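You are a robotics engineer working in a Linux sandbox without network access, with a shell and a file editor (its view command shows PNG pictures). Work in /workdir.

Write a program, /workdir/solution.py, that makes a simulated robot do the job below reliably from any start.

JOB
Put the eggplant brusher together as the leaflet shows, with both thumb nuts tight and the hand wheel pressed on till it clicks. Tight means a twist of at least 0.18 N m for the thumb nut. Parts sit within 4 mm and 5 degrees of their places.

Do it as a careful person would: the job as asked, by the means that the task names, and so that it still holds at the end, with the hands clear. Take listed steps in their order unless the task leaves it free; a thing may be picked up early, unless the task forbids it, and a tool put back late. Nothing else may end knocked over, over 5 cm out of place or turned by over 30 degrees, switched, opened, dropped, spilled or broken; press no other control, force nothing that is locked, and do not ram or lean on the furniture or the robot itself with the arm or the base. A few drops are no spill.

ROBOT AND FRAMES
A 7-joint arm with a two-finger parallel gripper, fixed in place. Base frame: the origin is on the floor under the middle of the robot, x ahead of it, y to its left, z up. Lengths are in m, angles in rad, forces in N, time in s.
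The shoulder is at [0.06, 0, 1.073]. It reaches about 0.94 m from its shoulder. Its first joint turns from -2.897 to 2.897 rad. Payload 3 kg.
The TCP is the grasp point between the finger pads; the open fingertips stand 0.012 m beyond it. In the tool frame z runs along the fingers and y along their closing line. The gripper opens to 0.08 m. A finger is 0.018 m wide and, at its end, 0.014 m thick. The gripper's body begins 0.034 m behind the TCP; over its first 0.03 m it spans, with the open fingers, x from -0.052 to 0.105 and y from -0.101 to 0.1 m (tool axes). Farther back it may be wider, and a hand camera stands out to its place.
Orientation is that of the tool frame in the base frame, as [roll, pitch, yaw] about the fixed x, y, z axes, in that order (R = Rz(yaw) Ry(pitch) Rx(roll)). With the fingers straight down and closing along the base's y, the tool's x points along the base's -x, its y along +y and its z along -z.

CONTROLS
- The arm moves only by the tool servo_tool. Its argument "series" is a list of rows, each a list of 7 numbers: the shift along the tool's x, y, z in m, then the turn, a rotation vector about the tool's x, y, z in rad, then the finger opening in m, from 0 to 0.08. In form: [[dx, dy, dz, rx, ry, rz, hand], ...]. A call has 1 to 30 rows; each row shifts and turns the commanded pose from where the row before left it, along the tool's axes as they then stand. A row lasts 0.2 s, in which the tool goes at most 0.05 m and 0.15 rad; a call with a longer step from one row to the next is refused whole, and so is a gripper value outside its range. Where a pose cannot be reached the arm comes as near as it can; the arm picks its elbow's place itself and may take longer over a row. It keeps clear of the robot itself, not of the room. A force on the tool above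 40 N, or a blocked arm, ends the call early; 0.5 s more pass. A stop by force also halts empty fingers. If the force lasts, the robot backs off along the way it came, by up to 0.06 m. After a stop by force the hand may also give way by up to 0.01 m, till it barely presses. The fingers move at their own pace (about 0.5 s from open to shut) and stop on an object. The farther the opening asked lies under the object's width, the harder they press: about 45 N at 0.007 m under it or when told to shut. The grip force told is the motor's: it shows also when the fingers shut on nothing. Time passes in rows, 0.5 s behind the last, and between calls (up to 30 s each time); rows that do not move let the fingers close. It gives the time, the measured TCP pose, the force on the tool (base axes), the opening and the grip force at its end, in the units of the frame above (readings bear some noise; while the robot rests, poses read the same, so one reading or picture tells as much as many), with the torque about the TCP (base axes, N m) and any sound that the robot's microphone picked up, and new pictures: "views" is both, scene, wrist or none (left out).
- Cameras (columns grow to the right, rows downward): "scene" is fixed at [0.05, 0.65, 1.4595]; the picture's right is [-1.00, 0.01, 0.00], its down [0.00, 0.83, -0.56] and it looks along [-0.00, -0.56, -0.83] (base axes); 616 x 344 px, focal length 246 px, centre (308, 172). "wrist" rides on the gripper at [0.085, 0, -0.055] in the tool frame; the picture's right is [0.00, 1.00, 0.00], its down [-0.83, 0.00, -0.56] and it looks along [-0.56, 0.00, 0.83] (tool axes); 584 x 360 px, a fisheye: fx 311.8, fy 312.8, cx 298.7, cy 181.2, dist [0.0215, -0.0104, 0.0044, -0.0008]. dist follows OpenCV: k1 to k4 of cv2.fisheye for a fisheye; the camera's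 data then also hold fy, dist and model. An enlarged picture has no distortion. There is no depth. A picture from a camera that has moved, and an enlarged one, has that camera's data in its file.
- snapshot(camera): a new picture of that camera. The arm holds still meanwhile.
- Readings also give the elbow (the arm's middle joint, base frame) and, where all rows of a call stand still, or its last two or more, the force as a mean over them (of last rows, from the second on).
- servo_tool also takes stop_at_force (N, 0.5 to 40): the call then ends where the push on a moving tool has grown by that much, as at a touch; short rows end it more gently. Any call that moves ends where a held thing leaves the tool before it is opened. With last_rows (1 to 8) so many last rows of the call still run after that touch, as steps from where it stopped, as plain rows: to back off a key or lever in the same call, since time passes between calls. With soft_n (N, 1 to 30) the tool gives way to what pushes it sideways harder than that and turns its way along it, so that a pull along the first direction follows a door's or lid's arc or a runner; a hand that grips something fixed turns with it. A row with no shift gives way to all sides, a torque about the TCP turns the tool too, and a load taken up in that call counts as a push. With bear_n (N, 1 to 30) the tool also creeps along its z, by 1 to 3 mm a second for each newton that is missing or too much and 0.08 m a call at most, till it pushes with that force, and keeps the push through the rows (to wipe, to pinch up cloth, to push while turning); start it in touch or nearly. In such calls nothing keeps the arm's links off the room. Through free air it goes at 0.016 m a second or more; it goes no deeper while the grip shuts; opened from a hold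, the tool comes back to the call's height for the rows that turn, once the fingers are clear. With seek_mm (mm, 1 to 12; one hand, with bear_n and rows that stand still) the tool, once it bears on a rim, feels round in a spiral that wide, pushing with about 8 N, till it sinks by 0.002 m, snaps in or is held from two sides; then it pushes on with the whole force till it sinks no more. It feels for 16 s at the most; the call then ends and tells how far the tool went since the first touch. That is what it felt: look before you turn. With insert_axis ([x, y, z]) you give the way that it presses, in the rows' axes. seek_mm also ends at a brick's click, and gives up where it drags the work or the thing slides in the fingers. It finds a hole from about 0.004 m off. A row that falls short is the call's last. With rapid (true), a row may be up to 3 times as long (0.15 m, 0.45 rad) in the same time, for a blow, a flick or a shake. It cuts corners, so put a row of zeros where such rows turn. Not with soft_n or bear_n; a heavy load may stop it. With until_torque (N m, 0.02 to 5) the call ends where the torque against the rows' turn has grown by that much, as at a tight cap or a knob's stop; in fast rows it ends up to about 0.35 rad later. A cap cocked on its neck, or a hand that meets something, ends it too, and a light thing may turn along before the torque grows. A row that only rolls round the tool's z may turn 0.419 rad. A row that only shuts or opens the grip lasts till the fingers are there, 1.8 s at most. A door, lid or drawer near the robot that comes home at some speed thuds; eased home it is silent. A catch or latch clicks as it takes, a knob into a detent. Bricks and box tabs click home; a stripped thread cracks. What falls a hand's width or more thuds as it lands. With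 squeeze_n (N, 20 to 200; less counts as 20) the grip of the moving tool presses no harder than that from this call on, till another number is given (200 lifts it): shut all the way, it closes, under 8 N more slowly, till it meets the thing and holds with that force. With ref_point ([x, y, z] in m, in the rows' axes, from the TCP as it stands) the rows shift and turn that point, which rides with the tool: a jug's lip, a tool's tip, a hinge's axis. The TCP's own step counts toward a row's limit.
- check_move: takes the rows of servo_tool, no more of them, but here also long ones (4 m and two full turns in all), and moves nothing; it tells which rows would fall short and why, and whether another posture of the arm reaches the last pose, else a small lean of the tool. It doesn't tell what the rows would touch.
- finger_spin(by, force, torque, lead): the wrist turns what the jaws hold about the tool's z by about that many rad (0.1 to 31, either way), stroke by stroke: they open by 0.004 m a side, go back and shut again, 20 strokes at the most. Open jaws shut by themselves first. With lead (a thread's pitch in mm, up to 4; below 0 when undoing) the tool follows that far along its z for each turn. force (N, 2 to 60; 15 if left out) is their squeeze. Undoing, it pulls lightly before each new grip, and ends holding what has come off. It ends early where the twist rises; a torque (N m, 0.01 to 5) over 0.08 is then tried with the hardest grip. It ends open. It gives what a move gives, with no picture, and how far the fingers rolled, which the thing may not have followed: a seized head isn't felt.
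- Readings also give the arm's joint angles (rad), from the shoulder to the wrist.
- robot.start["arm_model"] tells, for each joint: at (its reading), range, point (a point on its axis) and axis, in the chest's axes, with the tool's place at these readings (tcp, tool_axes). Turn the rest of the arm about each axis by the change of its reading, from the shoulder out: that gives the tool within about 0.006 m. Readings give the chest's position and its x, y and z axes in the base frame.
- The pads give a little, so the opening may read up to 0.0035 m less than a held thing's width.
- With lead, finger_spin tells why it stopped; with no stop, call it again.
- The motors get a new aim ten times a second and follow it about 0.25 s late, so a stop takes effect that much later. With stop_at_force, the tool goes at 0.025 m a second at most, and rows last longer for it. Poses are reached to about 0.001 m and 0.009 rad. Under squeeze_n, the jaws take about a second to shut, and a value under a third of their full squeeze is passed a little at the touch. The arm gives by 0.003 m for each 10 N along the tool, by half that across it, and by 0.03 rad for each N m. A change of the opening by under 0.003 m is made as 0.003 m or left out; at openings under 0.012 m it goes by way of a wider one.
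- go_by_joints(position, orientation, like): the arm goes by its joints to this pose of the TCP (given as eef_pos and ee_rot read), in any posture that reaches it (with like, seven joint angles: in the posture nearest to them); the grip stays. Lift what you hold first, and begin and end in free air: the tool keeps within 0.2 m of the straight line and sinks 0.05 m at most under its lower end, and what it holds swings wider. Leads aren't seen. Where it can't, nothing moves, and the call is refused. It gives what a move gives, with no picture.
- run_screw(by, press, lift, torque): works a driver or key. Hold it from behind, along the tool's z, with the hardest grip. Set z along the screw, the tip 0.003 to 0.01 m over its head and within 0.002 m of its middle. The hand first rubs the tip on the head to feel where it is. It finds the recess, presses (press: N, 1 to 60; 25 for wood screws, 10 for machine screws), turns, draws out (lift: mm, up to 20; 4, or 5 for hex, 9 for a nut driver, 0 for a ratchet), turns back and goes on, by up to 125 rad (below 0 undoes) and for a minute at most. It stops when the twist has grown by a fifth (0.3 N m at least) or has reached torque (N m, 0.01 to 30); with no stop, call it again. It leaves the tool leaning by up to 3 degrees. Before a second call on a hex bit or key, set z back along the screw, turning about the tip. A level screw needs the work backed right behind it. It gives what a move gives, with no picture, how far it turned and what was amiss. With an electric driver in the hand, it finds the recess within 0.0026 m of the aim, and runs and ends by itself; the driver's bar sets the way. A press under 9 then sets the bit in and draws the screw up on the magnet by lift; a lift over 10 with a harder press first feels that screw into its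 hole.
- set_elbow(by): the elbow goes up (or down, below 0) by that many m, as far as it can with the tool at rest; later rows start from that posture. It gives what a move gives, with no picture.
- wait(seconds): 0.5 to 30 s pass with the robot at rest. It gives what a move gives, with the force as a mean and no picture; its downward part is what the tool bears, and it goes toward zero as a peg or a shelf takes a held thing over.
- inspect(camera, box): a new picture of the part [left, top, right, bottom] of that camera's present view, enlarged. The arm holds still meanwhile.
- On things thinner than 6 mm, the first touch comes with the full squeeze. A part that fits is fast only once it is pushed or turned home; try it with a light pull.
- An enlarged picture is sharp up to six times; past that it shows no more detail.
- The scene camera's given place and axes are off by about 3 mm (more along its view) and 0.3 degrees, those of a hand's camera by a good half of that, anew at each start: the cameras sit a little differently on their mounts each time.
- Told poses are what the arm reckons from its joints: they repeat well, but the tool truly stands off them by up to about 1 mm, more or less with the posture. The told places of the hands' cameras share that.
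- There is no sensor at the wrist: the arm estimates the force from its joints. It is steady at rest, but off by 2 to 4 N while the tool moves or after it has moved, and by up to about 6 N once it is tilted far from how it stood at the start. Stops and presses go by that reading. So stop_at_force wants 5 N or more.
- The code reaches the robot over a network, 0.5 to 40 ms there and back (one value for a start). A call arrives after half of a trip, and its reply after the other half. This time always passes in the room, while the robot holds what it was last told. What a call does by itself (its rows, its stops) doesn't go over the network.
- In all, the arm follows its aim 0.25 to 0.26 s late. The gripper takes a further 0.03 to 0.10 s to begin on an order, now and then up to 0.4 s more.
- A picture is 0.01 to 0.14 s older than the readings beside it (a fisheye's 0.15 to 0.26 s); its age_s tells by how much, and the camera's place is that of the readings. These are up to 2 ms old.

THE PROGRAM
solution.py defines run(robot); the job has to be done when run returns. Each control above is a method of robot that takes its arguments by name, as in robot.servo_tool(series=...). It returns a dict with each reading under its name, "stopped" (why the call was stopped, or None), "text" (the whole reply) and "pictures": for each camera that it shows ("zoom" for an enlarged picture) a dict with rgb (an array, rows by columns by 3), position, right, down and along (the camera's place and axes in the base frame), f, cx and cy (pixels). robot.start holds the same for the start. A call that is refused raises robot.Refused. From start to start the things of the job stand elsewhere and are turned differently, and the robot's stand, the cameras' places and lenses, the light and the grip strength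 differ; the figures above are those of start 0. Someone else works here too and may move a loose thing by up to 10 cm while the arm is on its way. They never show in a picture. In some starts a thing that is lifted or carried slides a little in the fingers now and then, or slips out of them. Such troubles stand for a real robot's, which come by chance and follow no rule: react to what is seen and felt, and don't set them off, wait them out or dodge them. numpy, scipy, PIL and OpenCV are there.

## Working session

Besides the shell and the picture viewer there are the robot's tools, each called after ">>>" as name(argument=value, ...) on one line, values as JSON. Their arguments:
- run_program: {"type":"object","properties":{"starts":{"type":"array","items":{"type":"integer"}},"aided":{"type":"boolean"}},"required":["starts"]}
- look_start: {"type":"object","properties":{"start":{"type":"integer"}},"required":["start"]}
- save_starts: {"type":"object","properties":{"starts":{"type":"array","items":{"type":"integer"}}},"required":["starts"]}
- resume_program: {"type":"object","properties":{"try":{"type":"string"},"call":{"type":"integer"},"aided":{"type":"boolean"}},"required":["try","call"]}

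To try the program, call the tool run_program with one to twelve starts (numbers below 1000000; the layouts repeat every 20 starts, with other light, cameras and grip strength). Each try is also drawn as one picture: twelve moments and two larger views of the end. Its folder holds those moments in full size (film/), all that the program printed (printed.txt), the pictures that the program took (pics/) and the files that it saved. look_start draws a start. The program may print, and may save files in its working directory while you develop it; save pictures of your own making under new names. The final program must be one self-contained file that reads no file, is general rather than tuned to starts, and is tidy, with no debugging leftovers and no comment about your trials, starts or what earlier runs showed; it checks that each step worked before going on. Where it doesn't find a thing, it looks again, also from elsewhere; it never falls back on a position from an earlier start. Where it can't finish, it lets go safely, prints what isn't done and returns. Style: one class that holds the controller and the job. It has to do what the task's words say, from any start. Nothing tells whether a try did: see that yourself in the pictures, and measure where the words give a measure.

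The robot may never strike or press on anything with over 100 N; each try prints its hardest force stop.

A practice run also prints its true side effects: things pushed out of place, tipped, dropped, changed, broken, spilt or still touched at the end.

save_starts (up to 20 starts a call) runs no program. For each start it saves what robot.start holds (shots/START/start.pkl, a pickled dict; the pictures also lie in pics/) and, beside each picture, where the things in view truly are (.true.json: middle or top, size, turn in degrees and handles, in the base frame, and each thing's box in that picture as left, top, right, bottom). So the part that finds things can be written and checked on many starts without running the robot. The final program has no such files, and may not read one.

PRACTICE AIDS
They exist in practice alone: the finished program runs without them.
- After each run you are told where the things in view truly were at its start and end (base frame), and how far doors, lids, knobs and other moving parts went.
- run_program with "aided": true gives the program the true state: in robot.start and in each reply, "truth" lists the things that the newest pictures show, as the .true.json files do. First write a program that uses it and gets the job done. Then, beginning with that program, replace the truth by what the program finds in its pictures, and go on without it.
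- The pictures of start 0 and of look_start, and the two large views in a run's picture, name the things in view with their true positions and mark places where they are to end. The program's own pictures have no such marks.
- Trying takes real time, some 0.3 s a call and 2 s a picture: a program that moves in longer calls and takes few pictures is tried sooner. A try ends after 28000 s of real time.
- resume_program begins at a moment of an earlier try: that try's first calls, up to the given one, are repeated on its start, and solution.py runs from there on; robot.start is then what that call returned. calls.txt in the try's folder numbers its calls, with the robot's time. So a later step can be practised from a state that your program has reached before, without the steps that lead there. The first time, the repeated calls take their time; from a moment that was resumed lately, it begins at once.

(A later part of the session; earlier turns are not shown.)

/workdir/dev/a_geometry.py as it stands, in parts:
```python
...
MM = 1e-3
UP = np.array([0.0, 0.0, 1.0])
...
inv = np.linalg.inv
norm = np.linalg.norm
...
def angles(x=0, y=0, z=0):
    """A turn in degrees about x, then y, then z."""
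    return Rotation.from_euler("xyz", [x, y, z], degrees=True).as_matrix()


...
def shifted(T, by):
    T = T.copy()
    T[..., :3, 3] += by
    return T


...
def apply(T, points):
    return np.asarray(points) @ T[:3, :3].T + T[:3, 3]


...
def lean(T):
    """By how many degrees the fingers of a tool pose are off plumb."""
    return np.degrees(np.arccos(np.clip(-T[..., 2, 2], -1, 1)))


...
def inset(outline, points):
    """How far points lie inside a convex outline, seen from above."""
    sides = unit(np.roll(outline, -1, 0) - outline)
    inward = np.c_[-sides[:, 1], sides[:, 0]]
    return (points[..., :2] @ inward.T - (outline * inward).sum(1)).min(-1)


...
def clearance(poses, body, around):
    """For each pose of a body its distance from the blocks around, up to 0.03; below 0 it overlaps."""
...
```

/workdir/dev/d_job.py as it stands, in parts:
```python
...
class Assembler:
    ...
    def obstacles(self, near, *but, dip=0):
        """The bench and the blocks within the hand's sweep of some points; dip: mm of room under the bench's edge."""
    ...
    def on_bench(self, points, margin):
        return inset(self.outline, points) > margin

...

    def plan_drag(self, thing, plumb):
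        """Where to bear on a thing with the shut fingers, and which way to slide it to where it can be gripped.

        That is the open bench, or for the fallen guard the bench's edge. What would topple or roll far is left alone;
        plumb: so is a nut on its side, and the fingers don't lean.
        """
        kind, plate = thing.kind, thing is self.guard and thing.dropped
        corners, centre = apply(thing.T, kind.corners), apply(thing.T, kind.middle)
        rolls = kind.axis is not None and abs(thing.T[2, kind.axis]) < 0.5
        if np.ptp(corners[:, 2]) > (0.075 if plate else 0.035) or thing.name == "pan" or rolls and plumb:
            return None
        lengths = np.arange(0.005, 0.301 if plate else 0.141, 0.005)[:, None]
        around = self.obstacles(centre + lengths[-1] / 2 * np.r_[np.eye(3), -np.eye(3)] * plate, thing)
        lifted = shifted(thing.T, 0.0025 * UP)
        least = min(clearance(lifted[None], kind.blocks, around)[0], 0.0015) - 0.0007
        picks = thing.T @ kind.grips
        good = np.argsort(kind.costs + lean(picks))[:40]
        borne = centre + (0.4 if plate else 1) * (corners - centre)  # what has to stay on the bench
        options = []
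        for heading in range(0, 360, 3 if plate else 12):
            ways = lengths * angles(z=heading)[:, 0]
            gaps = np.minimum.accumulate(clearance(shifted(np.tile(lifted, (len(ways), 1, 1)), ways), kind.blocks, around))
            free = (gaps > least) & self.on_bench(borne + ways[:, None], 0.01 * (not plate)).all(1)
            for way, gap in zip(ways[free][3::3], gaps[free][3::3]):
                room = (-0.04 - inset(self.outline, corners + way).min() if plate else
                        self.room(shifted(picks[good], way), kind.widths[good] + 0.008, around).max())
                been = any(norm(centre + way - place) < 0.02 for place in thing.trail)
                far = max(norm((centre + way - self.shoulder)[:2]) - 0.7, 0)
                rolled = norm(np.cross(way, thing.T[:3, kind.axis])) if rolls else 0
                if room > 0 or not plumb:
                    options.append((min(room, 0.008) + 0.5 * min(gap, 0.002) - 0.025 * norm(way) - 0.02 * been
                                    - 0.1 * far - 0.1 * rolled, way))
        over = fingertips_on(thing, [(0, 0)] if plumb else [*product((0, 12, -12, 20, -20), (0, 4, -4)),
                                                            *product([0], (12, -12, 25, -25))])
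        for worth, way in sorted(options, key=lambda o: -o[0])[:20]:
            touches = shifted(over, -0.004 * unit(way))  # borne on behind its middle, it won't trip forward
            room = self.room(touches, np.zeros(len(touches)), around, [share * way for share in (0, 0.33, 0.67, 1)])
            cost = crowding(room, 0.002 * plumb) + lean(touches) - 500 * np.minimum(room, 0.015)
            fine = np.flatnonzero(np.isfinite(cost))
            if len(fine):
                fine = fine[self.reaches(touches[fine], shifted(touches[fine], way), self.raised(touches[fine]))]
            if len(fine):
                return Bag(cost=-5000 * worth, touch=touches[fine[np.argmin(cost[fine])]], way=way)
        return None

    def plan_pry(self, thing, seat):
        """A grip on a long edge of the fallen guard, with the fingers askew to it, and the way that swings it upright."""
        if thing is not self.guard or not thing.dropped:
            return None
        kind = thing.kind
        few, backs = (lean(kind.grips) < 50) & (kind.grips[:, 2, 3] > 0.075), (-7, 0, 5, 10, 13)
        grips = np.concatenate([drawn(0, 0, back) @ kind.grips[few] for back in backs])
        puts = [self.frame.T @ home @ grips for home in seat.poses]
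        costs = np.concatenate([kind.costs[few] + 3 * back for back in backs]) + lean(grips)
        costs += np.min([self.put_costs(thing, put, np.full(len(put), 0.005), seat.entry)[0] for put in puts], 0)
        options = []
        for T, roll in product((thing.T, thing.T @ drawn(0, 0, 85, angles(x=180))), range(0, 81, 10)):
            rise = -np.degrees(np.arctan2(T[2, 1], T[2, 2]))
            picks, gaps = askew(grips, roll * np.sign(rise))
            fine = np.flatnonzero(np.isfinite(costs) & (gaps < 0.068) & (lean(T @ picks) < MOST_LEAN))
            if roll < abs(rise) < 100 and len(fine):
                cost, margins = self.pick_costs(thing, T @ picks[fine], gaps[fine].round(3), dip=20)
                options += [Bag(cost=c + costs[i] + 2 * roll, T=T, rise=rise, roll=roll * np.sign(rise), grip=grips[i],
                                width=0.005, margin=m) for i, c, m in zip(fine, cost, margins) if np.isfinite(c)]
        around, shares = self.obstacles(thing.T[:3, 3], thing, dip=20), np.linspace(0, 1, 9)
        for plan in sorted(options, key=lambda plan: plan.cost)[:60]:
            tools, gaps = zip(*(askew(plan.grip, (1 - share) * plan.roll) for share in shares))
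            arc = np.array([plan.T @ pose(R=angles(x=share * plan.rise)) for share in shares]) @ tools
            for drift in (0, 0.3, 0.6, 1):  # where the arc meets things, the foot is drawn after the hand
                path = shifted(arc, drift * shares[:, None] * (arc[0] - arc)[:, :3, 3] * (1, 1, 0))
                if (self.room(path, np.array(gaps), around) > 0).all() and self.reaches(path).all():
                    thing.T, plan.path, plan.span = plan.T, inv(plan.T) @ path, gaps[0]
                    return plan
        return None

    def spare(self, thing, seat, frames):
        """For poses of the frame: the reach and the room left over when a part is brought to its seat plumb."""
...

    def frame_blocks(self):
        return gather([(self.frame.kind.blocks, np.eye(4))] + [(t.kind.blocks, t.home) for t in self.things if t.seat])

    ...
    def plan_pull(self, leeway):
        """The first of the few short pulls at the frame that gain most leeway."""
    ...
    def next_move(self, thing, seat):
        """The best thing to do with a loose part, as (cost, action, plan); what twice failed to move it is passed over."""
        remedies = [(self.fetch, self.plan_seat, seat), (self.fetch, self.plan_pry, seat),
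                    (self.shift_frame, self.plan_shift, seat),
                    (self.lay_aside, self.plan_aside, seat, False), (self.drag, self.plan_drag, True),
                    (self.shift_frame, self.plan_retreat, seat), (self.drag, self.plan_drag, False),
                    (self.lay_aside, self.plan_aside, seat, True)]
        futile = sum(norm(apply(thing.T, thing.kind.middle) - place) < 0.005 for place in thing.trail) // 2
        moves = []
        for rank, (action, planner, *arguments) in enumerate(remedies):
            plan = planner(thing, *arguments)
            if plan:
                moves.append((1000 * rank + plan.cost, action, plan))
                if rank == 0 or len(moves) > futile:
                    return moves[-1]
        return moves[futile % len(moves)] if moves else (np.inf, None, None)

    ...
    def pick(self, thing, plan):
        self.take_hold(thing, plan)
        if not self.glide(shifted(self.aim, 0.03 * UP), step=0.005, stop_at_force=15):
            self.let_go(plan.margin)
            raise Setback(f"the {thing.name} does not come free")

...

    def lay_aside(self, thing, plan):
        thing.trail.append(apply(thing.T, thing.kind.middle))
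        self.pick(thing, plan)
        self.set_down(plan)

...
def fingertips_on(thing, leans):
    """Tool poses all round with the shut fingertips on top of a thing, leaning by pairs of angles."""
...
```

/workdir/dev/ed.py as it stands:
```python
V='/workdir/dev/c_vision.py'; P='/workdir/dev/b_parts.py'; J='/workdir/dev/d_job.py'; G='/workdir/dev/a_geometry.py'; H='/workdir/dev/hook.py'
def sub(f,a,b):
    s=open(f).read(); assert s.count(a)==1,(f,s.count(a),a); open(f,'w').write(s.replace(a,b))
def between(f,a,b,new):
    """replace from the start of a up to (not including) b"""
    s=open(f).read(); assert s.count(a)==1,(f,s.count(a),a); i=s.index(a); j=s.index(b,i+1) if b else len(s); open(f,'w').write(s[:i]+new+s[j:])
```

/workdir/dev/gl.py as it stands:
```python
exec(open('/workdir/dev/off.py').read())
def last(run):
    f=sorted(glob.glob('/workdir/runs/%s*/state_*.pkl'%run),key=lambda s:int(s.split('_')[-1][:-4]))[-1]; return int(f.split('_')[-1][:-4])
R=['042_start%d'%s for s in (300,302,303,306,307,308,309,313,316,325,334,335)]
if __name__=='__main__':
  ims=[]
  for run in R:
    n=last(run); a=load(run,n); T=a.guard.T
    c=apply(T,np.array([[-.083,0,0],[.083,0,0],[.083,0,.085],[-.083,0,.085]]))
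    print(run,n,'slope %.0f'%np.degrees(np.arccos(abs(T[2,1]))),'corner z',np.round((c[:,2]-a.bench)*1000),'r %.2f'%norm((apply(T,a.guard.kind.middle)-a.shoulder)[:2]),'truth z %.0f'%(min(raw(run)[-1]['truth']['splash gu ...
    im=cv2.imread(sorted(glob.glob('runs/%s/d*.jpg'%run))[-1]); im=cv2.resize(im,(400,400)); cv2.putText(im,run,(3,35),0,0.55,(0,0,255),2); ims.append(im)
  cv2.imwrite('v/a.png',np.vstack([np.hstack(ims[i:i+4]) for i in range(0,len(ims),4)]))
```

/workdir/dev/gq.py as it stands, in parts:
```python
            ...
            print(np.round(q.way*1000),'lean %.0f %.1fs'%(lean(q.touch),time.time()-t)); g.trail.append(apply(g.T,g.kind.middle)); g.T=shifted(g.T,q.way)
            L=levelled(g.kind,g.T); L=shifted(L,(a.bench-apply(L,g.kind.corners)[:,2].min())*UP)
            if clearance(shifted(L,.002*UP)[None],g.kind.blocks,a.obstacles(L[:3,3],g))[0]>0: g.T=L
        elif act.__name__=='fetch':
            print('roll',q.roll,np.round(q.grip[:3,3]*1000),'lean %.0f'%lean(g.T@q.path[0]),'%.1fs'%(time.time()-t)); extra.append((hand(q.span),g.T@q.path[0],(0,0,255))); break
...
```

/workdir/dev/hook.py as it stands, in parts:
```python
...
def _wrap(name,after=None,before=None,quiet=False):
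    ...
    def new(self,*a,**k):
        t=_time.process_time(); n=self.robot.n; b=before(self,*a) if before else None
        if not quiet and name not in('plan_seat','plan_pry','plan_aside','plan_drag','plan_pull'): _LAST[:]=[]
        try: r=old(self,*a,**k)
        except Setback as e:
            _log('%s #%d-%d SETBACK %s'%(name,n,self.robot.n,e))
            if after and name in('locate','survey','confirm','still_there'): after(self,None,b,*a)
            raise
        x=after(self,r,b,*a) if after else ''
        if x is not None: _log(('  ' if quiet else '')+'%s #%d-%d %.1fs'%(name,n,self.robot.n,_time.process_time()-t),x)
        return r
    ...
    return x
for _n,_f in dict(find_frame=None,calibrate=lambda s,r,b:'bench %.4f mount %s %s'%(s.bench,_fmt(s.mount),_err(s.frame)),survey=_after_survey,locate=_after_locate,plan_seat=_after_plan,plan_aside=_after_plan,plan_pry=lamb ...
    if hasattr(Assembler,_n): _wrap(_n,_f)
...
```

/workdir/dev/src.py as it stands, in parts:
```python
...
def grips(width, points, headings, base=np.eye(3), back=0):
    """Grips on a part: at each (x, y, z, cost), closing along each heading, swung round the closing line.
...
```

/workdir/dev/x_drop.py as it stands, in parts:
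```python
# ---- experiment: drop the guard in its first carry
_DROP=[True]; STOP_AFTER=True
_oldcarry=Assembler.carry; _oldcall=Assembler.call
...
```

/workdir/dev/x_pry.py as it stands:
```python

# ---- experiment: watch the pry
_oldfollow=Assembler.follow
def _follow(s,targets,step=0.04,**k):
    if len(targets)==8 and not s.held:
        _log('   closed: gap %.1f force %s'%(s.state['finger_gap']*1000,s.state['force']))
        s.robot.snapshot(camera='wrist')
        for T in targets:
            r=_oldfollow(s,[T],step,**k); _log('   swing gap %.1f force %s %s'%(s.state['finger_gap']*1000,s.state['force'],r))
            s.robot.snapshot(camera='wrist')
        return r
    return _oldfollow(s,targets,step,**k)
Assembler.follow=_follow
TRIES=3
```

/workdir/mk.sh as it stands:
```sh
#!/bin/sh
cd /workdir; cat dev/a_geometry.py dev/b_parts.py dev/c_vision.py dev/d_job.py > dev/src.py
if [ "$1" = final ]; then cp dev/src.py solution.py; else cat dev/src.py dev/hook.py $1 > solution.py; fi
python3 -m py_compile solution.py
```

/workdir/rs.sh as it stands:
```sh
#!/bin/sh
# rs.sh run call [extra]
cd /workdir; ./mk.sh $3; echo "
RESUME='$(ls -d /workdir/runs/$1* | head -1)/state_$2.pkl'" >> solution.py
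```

View /workdir/v/a.png

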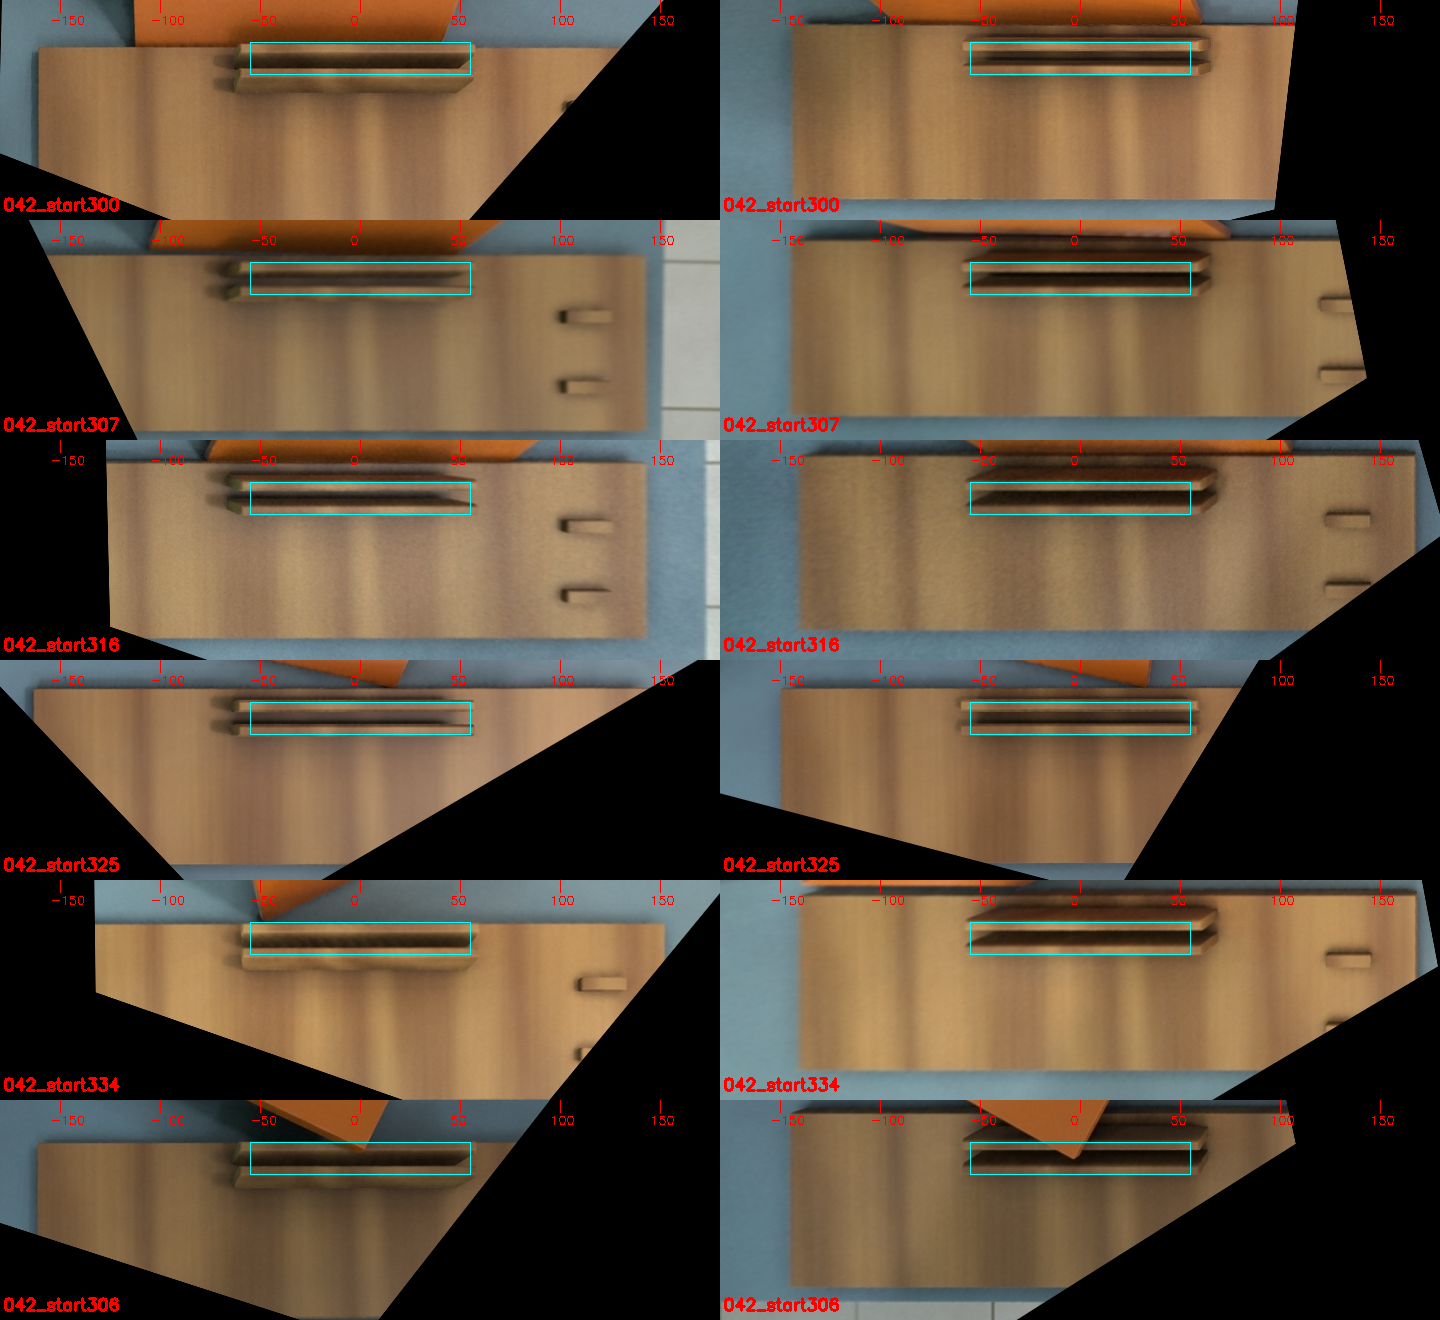

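```bash
cd /workdir && export OMP_NUM_THREADS=1 && python3 - <<'E'
exec(open('/workdir/dev/ed.py').read())
between(J,'    def plan_drag(self','        over = fingertips_on(thing, [(0, 0)] if plumb','''    def plan_drag(self, thing, plumb):
        """A slide into the open, unless the thing would topple or roll far.

        plumb: only if that frees a grip, with upright fingers, and not for a nut on its side.
        """
        def merit(way):
            if not self.on_bench(corners + way, 0.01).all():
                return -np.inf
            room = self.room(shifted(thing.T @ kind.grips[good], way), kind.widths[good] + 0.008, around).max()
            rolled = norm(np.cross(way, thing.T[:3, kind.axis])) if rolls else 0
            return min(room, 0.008) - 0.1 * rolled if room > 0 or not plumb else -np.inf

        kind = thing.kind
        corners, around = apply(thing.T, kind.corners), self.obstacles(apply(thing.T, kind.middle), thing)
        good = np.argsort(kind.costs + lean(thing.T @ kind.grips))[:40]
        rolls = kind.axis is not None and abs(thing.T[2, kind.axis]) < 0.5
        if np.ptp(corners[:, 2]) > 0.035 or thing.name == "pan" or rolls and plumb:
            return None
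        return self.plan_slide(thing, merit, 0.14, 12, plumb)

    def plan_ledge(self, thing):
        """A slide of the fallen guard to where a corner of it stands out over the bench's edge, or nearer to that."""
        def merit(way):
            safe = self.on_bench(centre + way + 0.4 * (corners - centre), 0).all()
            return min(-inset(self.outline, corners + way).min(), 0.045) if safe else -np.inf

        corners, centre = apply(thing.T, thing.kind.corners), apply(thing.T, thing.kind.middle)
        return self.plan_slide(thing, merit, 0.3, 3, False) if abs(thing.T[2, 1]) > 0.5 else None

    def plan_slide(self, thing, merit, longest, step, plumb):
        """The free straight way of most merit, out of headings a step apart, and where to bear on the thing for it."""
        kind, centre = thing.kind, apply(thing.T, thing.kind.middle)
        around = self.obstacles(centre + (longest - 0.14) * np.r_[np.eye(3), -np.eye(3)], thing)
        lifted = shifted(thing.T, 0.0025 * UP)
        least = min(clearance(lifted[None], kind.blocks, around)[0], 0.0015) - 0.0007
        options = []
        for heading in range(0, 360, step):
            ways = np.arange(0.005, longest + MM, 0.005)[:, None] * angles(z=heading)[:, 0]
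            gaps = np.minimum.accumulate(clearance(shifted(np.tile(lifted, (len(ways), 1, 1)), ways), kind.blocks, around))
            for way, gap in zip(ways[gaps > least][3::3], gaps[3::3]):
                been = any(norm(centre + way - place) < 0.02 for place in thing.trail)
                far = max(norm((centre + way - self.shoulder)[:2]) - 0.7, 0)
                worth = merit(way) + 0.5 * min(gap, 0.002) - 0.025 * norm(way) - 0.02 * been - 0.1 * far
                options += [(worth, way)] * int(np.isfinite(worth))
''')
sub(J,'''        if thing is not self.guard or not thing.dropped:
            return None
''','')
between(J,'        remedies = [(self.fetch, self.plan_seat, seat)','        futile =','''        shift, retreat = (self.shift_frame, self.plan_shift, seat), (self.shift_frame, self.plan_retreat, seat)
        if thing is self.guard:
            remedies = [(self.pry, self.plan_pry, seat), shift, (self.drag, self.plan_ledge), retreat]
        else:
            remedies = [shift, (self.lay_aside, self.plan_aside, seat, False), (self.drag, self.plan_drag, True), retreat,
                        (self.drag, self.plan_drag, False), (self.lay_aside, self.plan_aside, seat, True)]
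''')
sub(J,"in enumerate(remedies):","in enumerate([(self.fetch, self.plan_seat, seat)] + remedies):")
sub(J,'''    def lay_aside(self, thing, plan):
        thing.trail.append(apply(thing.T, thing.kind.middle))
        self.pick(thing, plan)
''','''    def pry(self, thing, plan):
        thing.trail.append(apply(thing.T, thing.kind.middle))
        self.pick(thing, plan)

    def lay_aside(self, thing, plan):
        thing.trail.append(apply(thing.T, thing.kind.middle))
        self.pick(thing, plan)
''')
sub(H,"plan_drag=lambda","plan_ledge=lambda s,r,b,*a:r and 'way %s lean %.0f'%(np.round(r.way*1000),lean(r.touch)),plan_drag=lambda")
sub(H,"not in('plan_seat',","not in('plan_seat','plan_ledge',")
E
sed -i "s/L=levelled(g.kind,g.T);/L=g.T@pose(R=angles(x=(90-np.degrees(np.arctan2(abs(g.T[2,1]),g.T[2,2])))*-np.sign(g.T[2,1])*-1)); L=levelled(g.kind,L);/; s/=='fetch'/=='pry'/" dev/gq.py; python3 dev/gq.py
```

```text
042_start300 slope 46 drag [ 33. -37.   0.] lean 0 14.1s
042_start300 slope 46 pry roll -20.0 [-75.   0.  72.] lean 24 11.6s
042_start325 slope 23 None 
042_start335 slope 0 drag [-73. -33.   0.] lean 0 13.3s
042_start335 slope 0 pry roll -60.0 [-75.   0.  79.] lean 31 10.6s
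039_start301 slope 0 drag [ 56. -33.   0.] lean 0 12.8s
039_start301 slope 0 pry roll 60.0 [-75.   0.  89.] lean 30 9.3s
```

View /workdir/v/a.png

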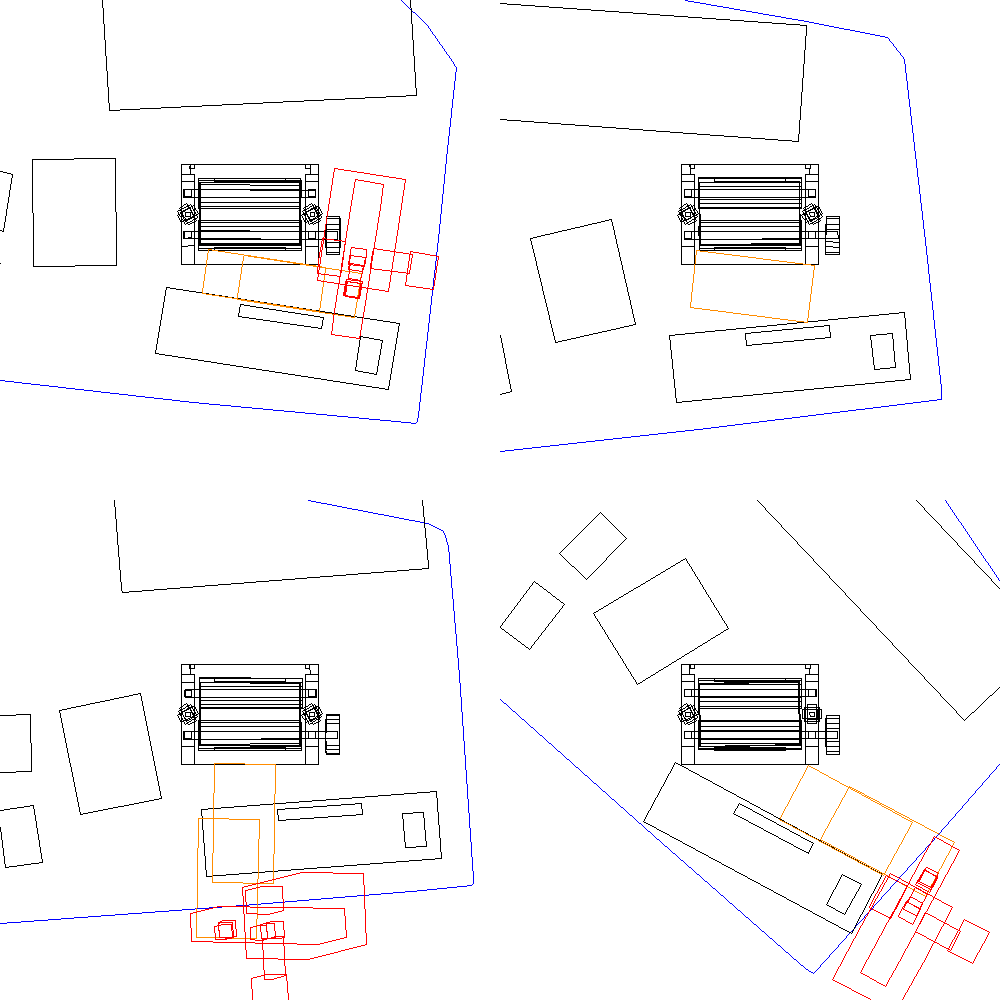

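```bash
cd /workdir && export OMP_NUM_THREADS=1 && python3 - <<'E'
exec(open('/workdir/dev/ed.py').read())
sub(J,'''    def frame_blocks(self):''','''    def plan_release(self, thing, seat):
        """A move of the frame away from a part that is wedged against it."""
        def leeway(frames):
            gaps = clearance(inv(frames) @ thing.T, thing.kind.blocks, self.frame_blocks())
            return np.minimum(gaps - 0.005, self.spare(thing, seat, frames) + 0.003)

        return self.plan_pull(leeway).first

    def frame_blocks(self):''')
between(J,'        shift, retreat = (self','        futile =','''        shift, retreat, release = ((self.shift_frame, planner, seat)
                                   for planner in (self.plan_shift, self.plan_retreat, self.plan_release))
        if thing is self.guard:
            remedies = [(self.pry, self.plan_pry, seat), shift, (self.drag, self.plan_ledge), retreat, release]
        else:
            remedies = [shift, (self.lay_aside, self.plan_aside, seat, False), (self.drag, self.plan_drag, True), retreat,
                        (self.drag, self.plan_drag, False), (self.lay_aside, self.plan_aside, seat, True), release]
''')
E
python3 dev/gq.py; sed -i '/^TRIES=3/d' dev/x_pry.py; ./rs.sh 042_start325 438
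```

```text
042_start300 slope 46 drag [ 33. -37.   0.] lean 0 12.9s
042_start300 slope 46 pry roll -20.0 [-75.   0.  72.] lean 24 10.8s
042_start325 slope 23 shift_frame 
042_start335 slope 0 drag [-73. -33.   0.] lean 0 13.6s
042_start335 slope 0 pry roll -60.0 [-75.   0.  79.] lean 31 10.1s
039_start301 slope 0 drag [ 56. -33.   0.] lean 0 14.6s
039_start301 slope 0 pry roll 60.0 [-75.   0.  89.] lean 30 8.5s
```

>>> resume_program(try="042_start325", call=438, aided=true)

```text
start 325: the program ran to its end; ended at 1128 s after 92 calls; force stops 0; side effects: none; picture: runs/046_start325/film.png
truly, at the start (base frame, m): brusher frame middle [0.639, 0.369, 0.791], turned -50.0 degrees; dirt pan middle [0.78, 0.231, 0.751], turned 148.0 degrees; drive brush middle [0.451, 0.511, 0.769], turned -38.0 degrees; short brush middle [0.495, 0.456, 0.769], turned -38.0 degrees; bearing keeper middle [0.385, 0.33, 0.75], turned -88.0 degrees; bearing keeper middle [0.533, 0.332, 0.749], turned -117.0 degrees; splash guard middle [0.605, 0.195, 0.79], turned -45.0 degrees; thumb nut middle [0.566, 0.085, 0.748], turned -140.0 degrees; thumb nut middle [0.703, 0.052, 0.748], turned 55.0 degrees; hand wheel middle [0.657, 0.094, 0.775], turned -135.0 degrees; seed packet middle [0.291, 0.508, 0.749], turned -41.0 degrees; brown mailer right inner wall middle [0.247, 0.588, 0.741], turned to -0.0 degrees (shut 90.0, open 0.0); seed packet middle [0.383, 0.6, 0.749], turned -48.0 degrees; roller rest middle [0.468, 0.478, 0.747], turned -38.0 degrees; brown mailer right wall top middle [0.223, 0.611, 0.741], turned to -0.0 degrees (shut 90.0, open 0.0); brown mailer right front ear middle [0.135, 0.589, 0.741], turned to -0.0 degrees (shut 90.0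, open 0.0)
truly, at the end (base frame, m): brusher frame middle [0.685, 0.385, 0.791], turned -49.0 degrees; dirt pan middle [0.684, 0.384, 0.761], turned -49.0 degrees; drive brush middle [0.673, 0.354, 0.801], turned -139.0 degrees; short brush middle [0.708, 0.403, 0.801], turned -139.0 degrees; bearing keeper middle [0.742, 0.32, 0.817], turned -50.0 degrees; bearing keeper middle [0.629, 0.451, 0.817], turned -49.0 degrees; splash guard middle [0.731, 0.424, 0.812], turned 131.0 degrees; thumb nut middle [0.629, 0.45, 0.835], turned -1.0 degrees; thumb nut middle [0.742, 0.319, 0.835], turned -153.0 degrees; hand wheel middle [0.74, 0.277, 0.801], turned -139.0 degrees; brusher leaflet middle [0.763, 0.595, 0.873], turned -55.0 degrees; roller rest middle [0.468, 0.477, 0.747], turned -38.0 degrees; fittings board middle [0.565, 0.186, 0.752], turned -46.0 degrees
truly, parts that move: brown mailer right inner wall turns from 90 (shut) to 0 (open) degrees: -0 at the start, -0 to -0 on the way, -0 at the end; brown mailer right wall top turns from 90 (shut) to 0 (open) degrees: -0 at the start, -0 to -0 on the way, -0 at the end; brown mailer right front ear turns from 90 (shut) to 0 (open) degrees: -0 at the start, -0 to -0 on the way, -0 at the end; brown mailer right outer wall turns from 90 (shut) to 0 (open) degrees: -0 at the start, -0 to -0 on the way, -0 at the end
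```

```bash
cd /workdir && tail -n +17 runs/046_start325/log.txt | cut -c1-160
```

```text
--- splash guard try 0 at #438
locate #438-445 1.2s guard tilt 67.3 z 0.3 err [ 1.2  0.2 -0.3] d2
plan_seat #445-445 0.0s guard none
plan_pull #445-445 0.6s leeway 9.8 at [-87.  61.  70.] move [-34.2 19.7 0.0 | 0.0 0.0 2.3]
  still_there #448-450 0.1s [0.8 0.2 0.3 | 0.1 -0.1 -0.2]q0.86 f0.46 seen 0.40 d3
locate #457-465 3.2s frame tilt 0.1 z 0.3 err [ 1.5 -1.   1.2] d5
shift_frame #445-465 3.4s [686.5 384.0 741.2 | -0.0 -0.1 -49.1]
locate #465-472 1.3s guard tilt 83.7 z 1.8 err [ 1.1 -0.5 -0.6] d7
plan_seat #472-472 0.0s guard none
plan_ledge #472-472 1.3s way [ 54. -59.   0.] lean 12
  still_there #475-477 0.1s [-0.3 0.0 0.1 | 0.0 0.3 -0.0]q0.72 f0.94 seen 0.92 d8
drag #472-483 0.2s 
locate #483-490 1.1s guard tilt 82.4 z 0.6 err [ 1.3 -0.4  0.2] d10
plan_seat #490-490 0.0s guard none
plan_pry #490-490 13.7s cost 240 rise -82 roll -80 at [-55.   0.  92.] lean 2 span 57
  still_there #493-495 0.1s [0.4 -0.0 0.0 | 0.0 -0.0 -0.1]q0.90 f0.92 seen 0.97 d11
  check_hold #499-501 0.2s REF gap 4.2 [-0.4 -0.4 -0.9 | -2.3 -0.4 -0.2] q0.93 d12
pick #490-502 0.4s 
  sight_frame #506-506 0.2s [0.3 -0.2 -0.1 | 0.0 0.0 -0.0]q0.67 f0.75 seen 0.88 d13
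  check_hold #506-508 0.2s SLID gap 4.2 [0.0 -0.5 -1.1 | 0.2 0.1 0.0] q0.77 d14
  check_hold #510-512 0.2s firm gap 4.2 [-0.1 0.2 -0.1 | -0.0 0.2 -0.0] q0.81 d15
  check_hold #515-517 0.2s firm gap 4.2 [0.1 0.0 0.1 | -0.1 -0.1 0.0] q0.79 d16
  check_hold #518-520 0.2s firm gap 4.2 [0.0 0.2 0.4 | 1.1 0.3 -0.1] q0.97 d17
slot_in #513-520 0.5s short -0.8
  sight_frame #530-530 0.3s [0.2 0.3 -0.1 | 0.0 -0.0 0.0]q0.73 f0.66 seen 1.88 d18
confirm #523-530 0.7s splash guard [0.3 0.4 -1.0 | 0.2 -0.1 -0.0] q0.81 f0.66 seen 1.27 d20
  P: The splash guard is in place.
  P: The brusher is assembled.
calls 530 cpu 56
```

```bash
cd /workdir && sed -i 's/STOP_AFTER=True/STOP_AFTER=False/' dev/x_drop.py && ./mk.sh dev/x_drop.py && df -h /workdir | tail -1
```

```text
/dev/vda        252G   17G   65G  21% /
```

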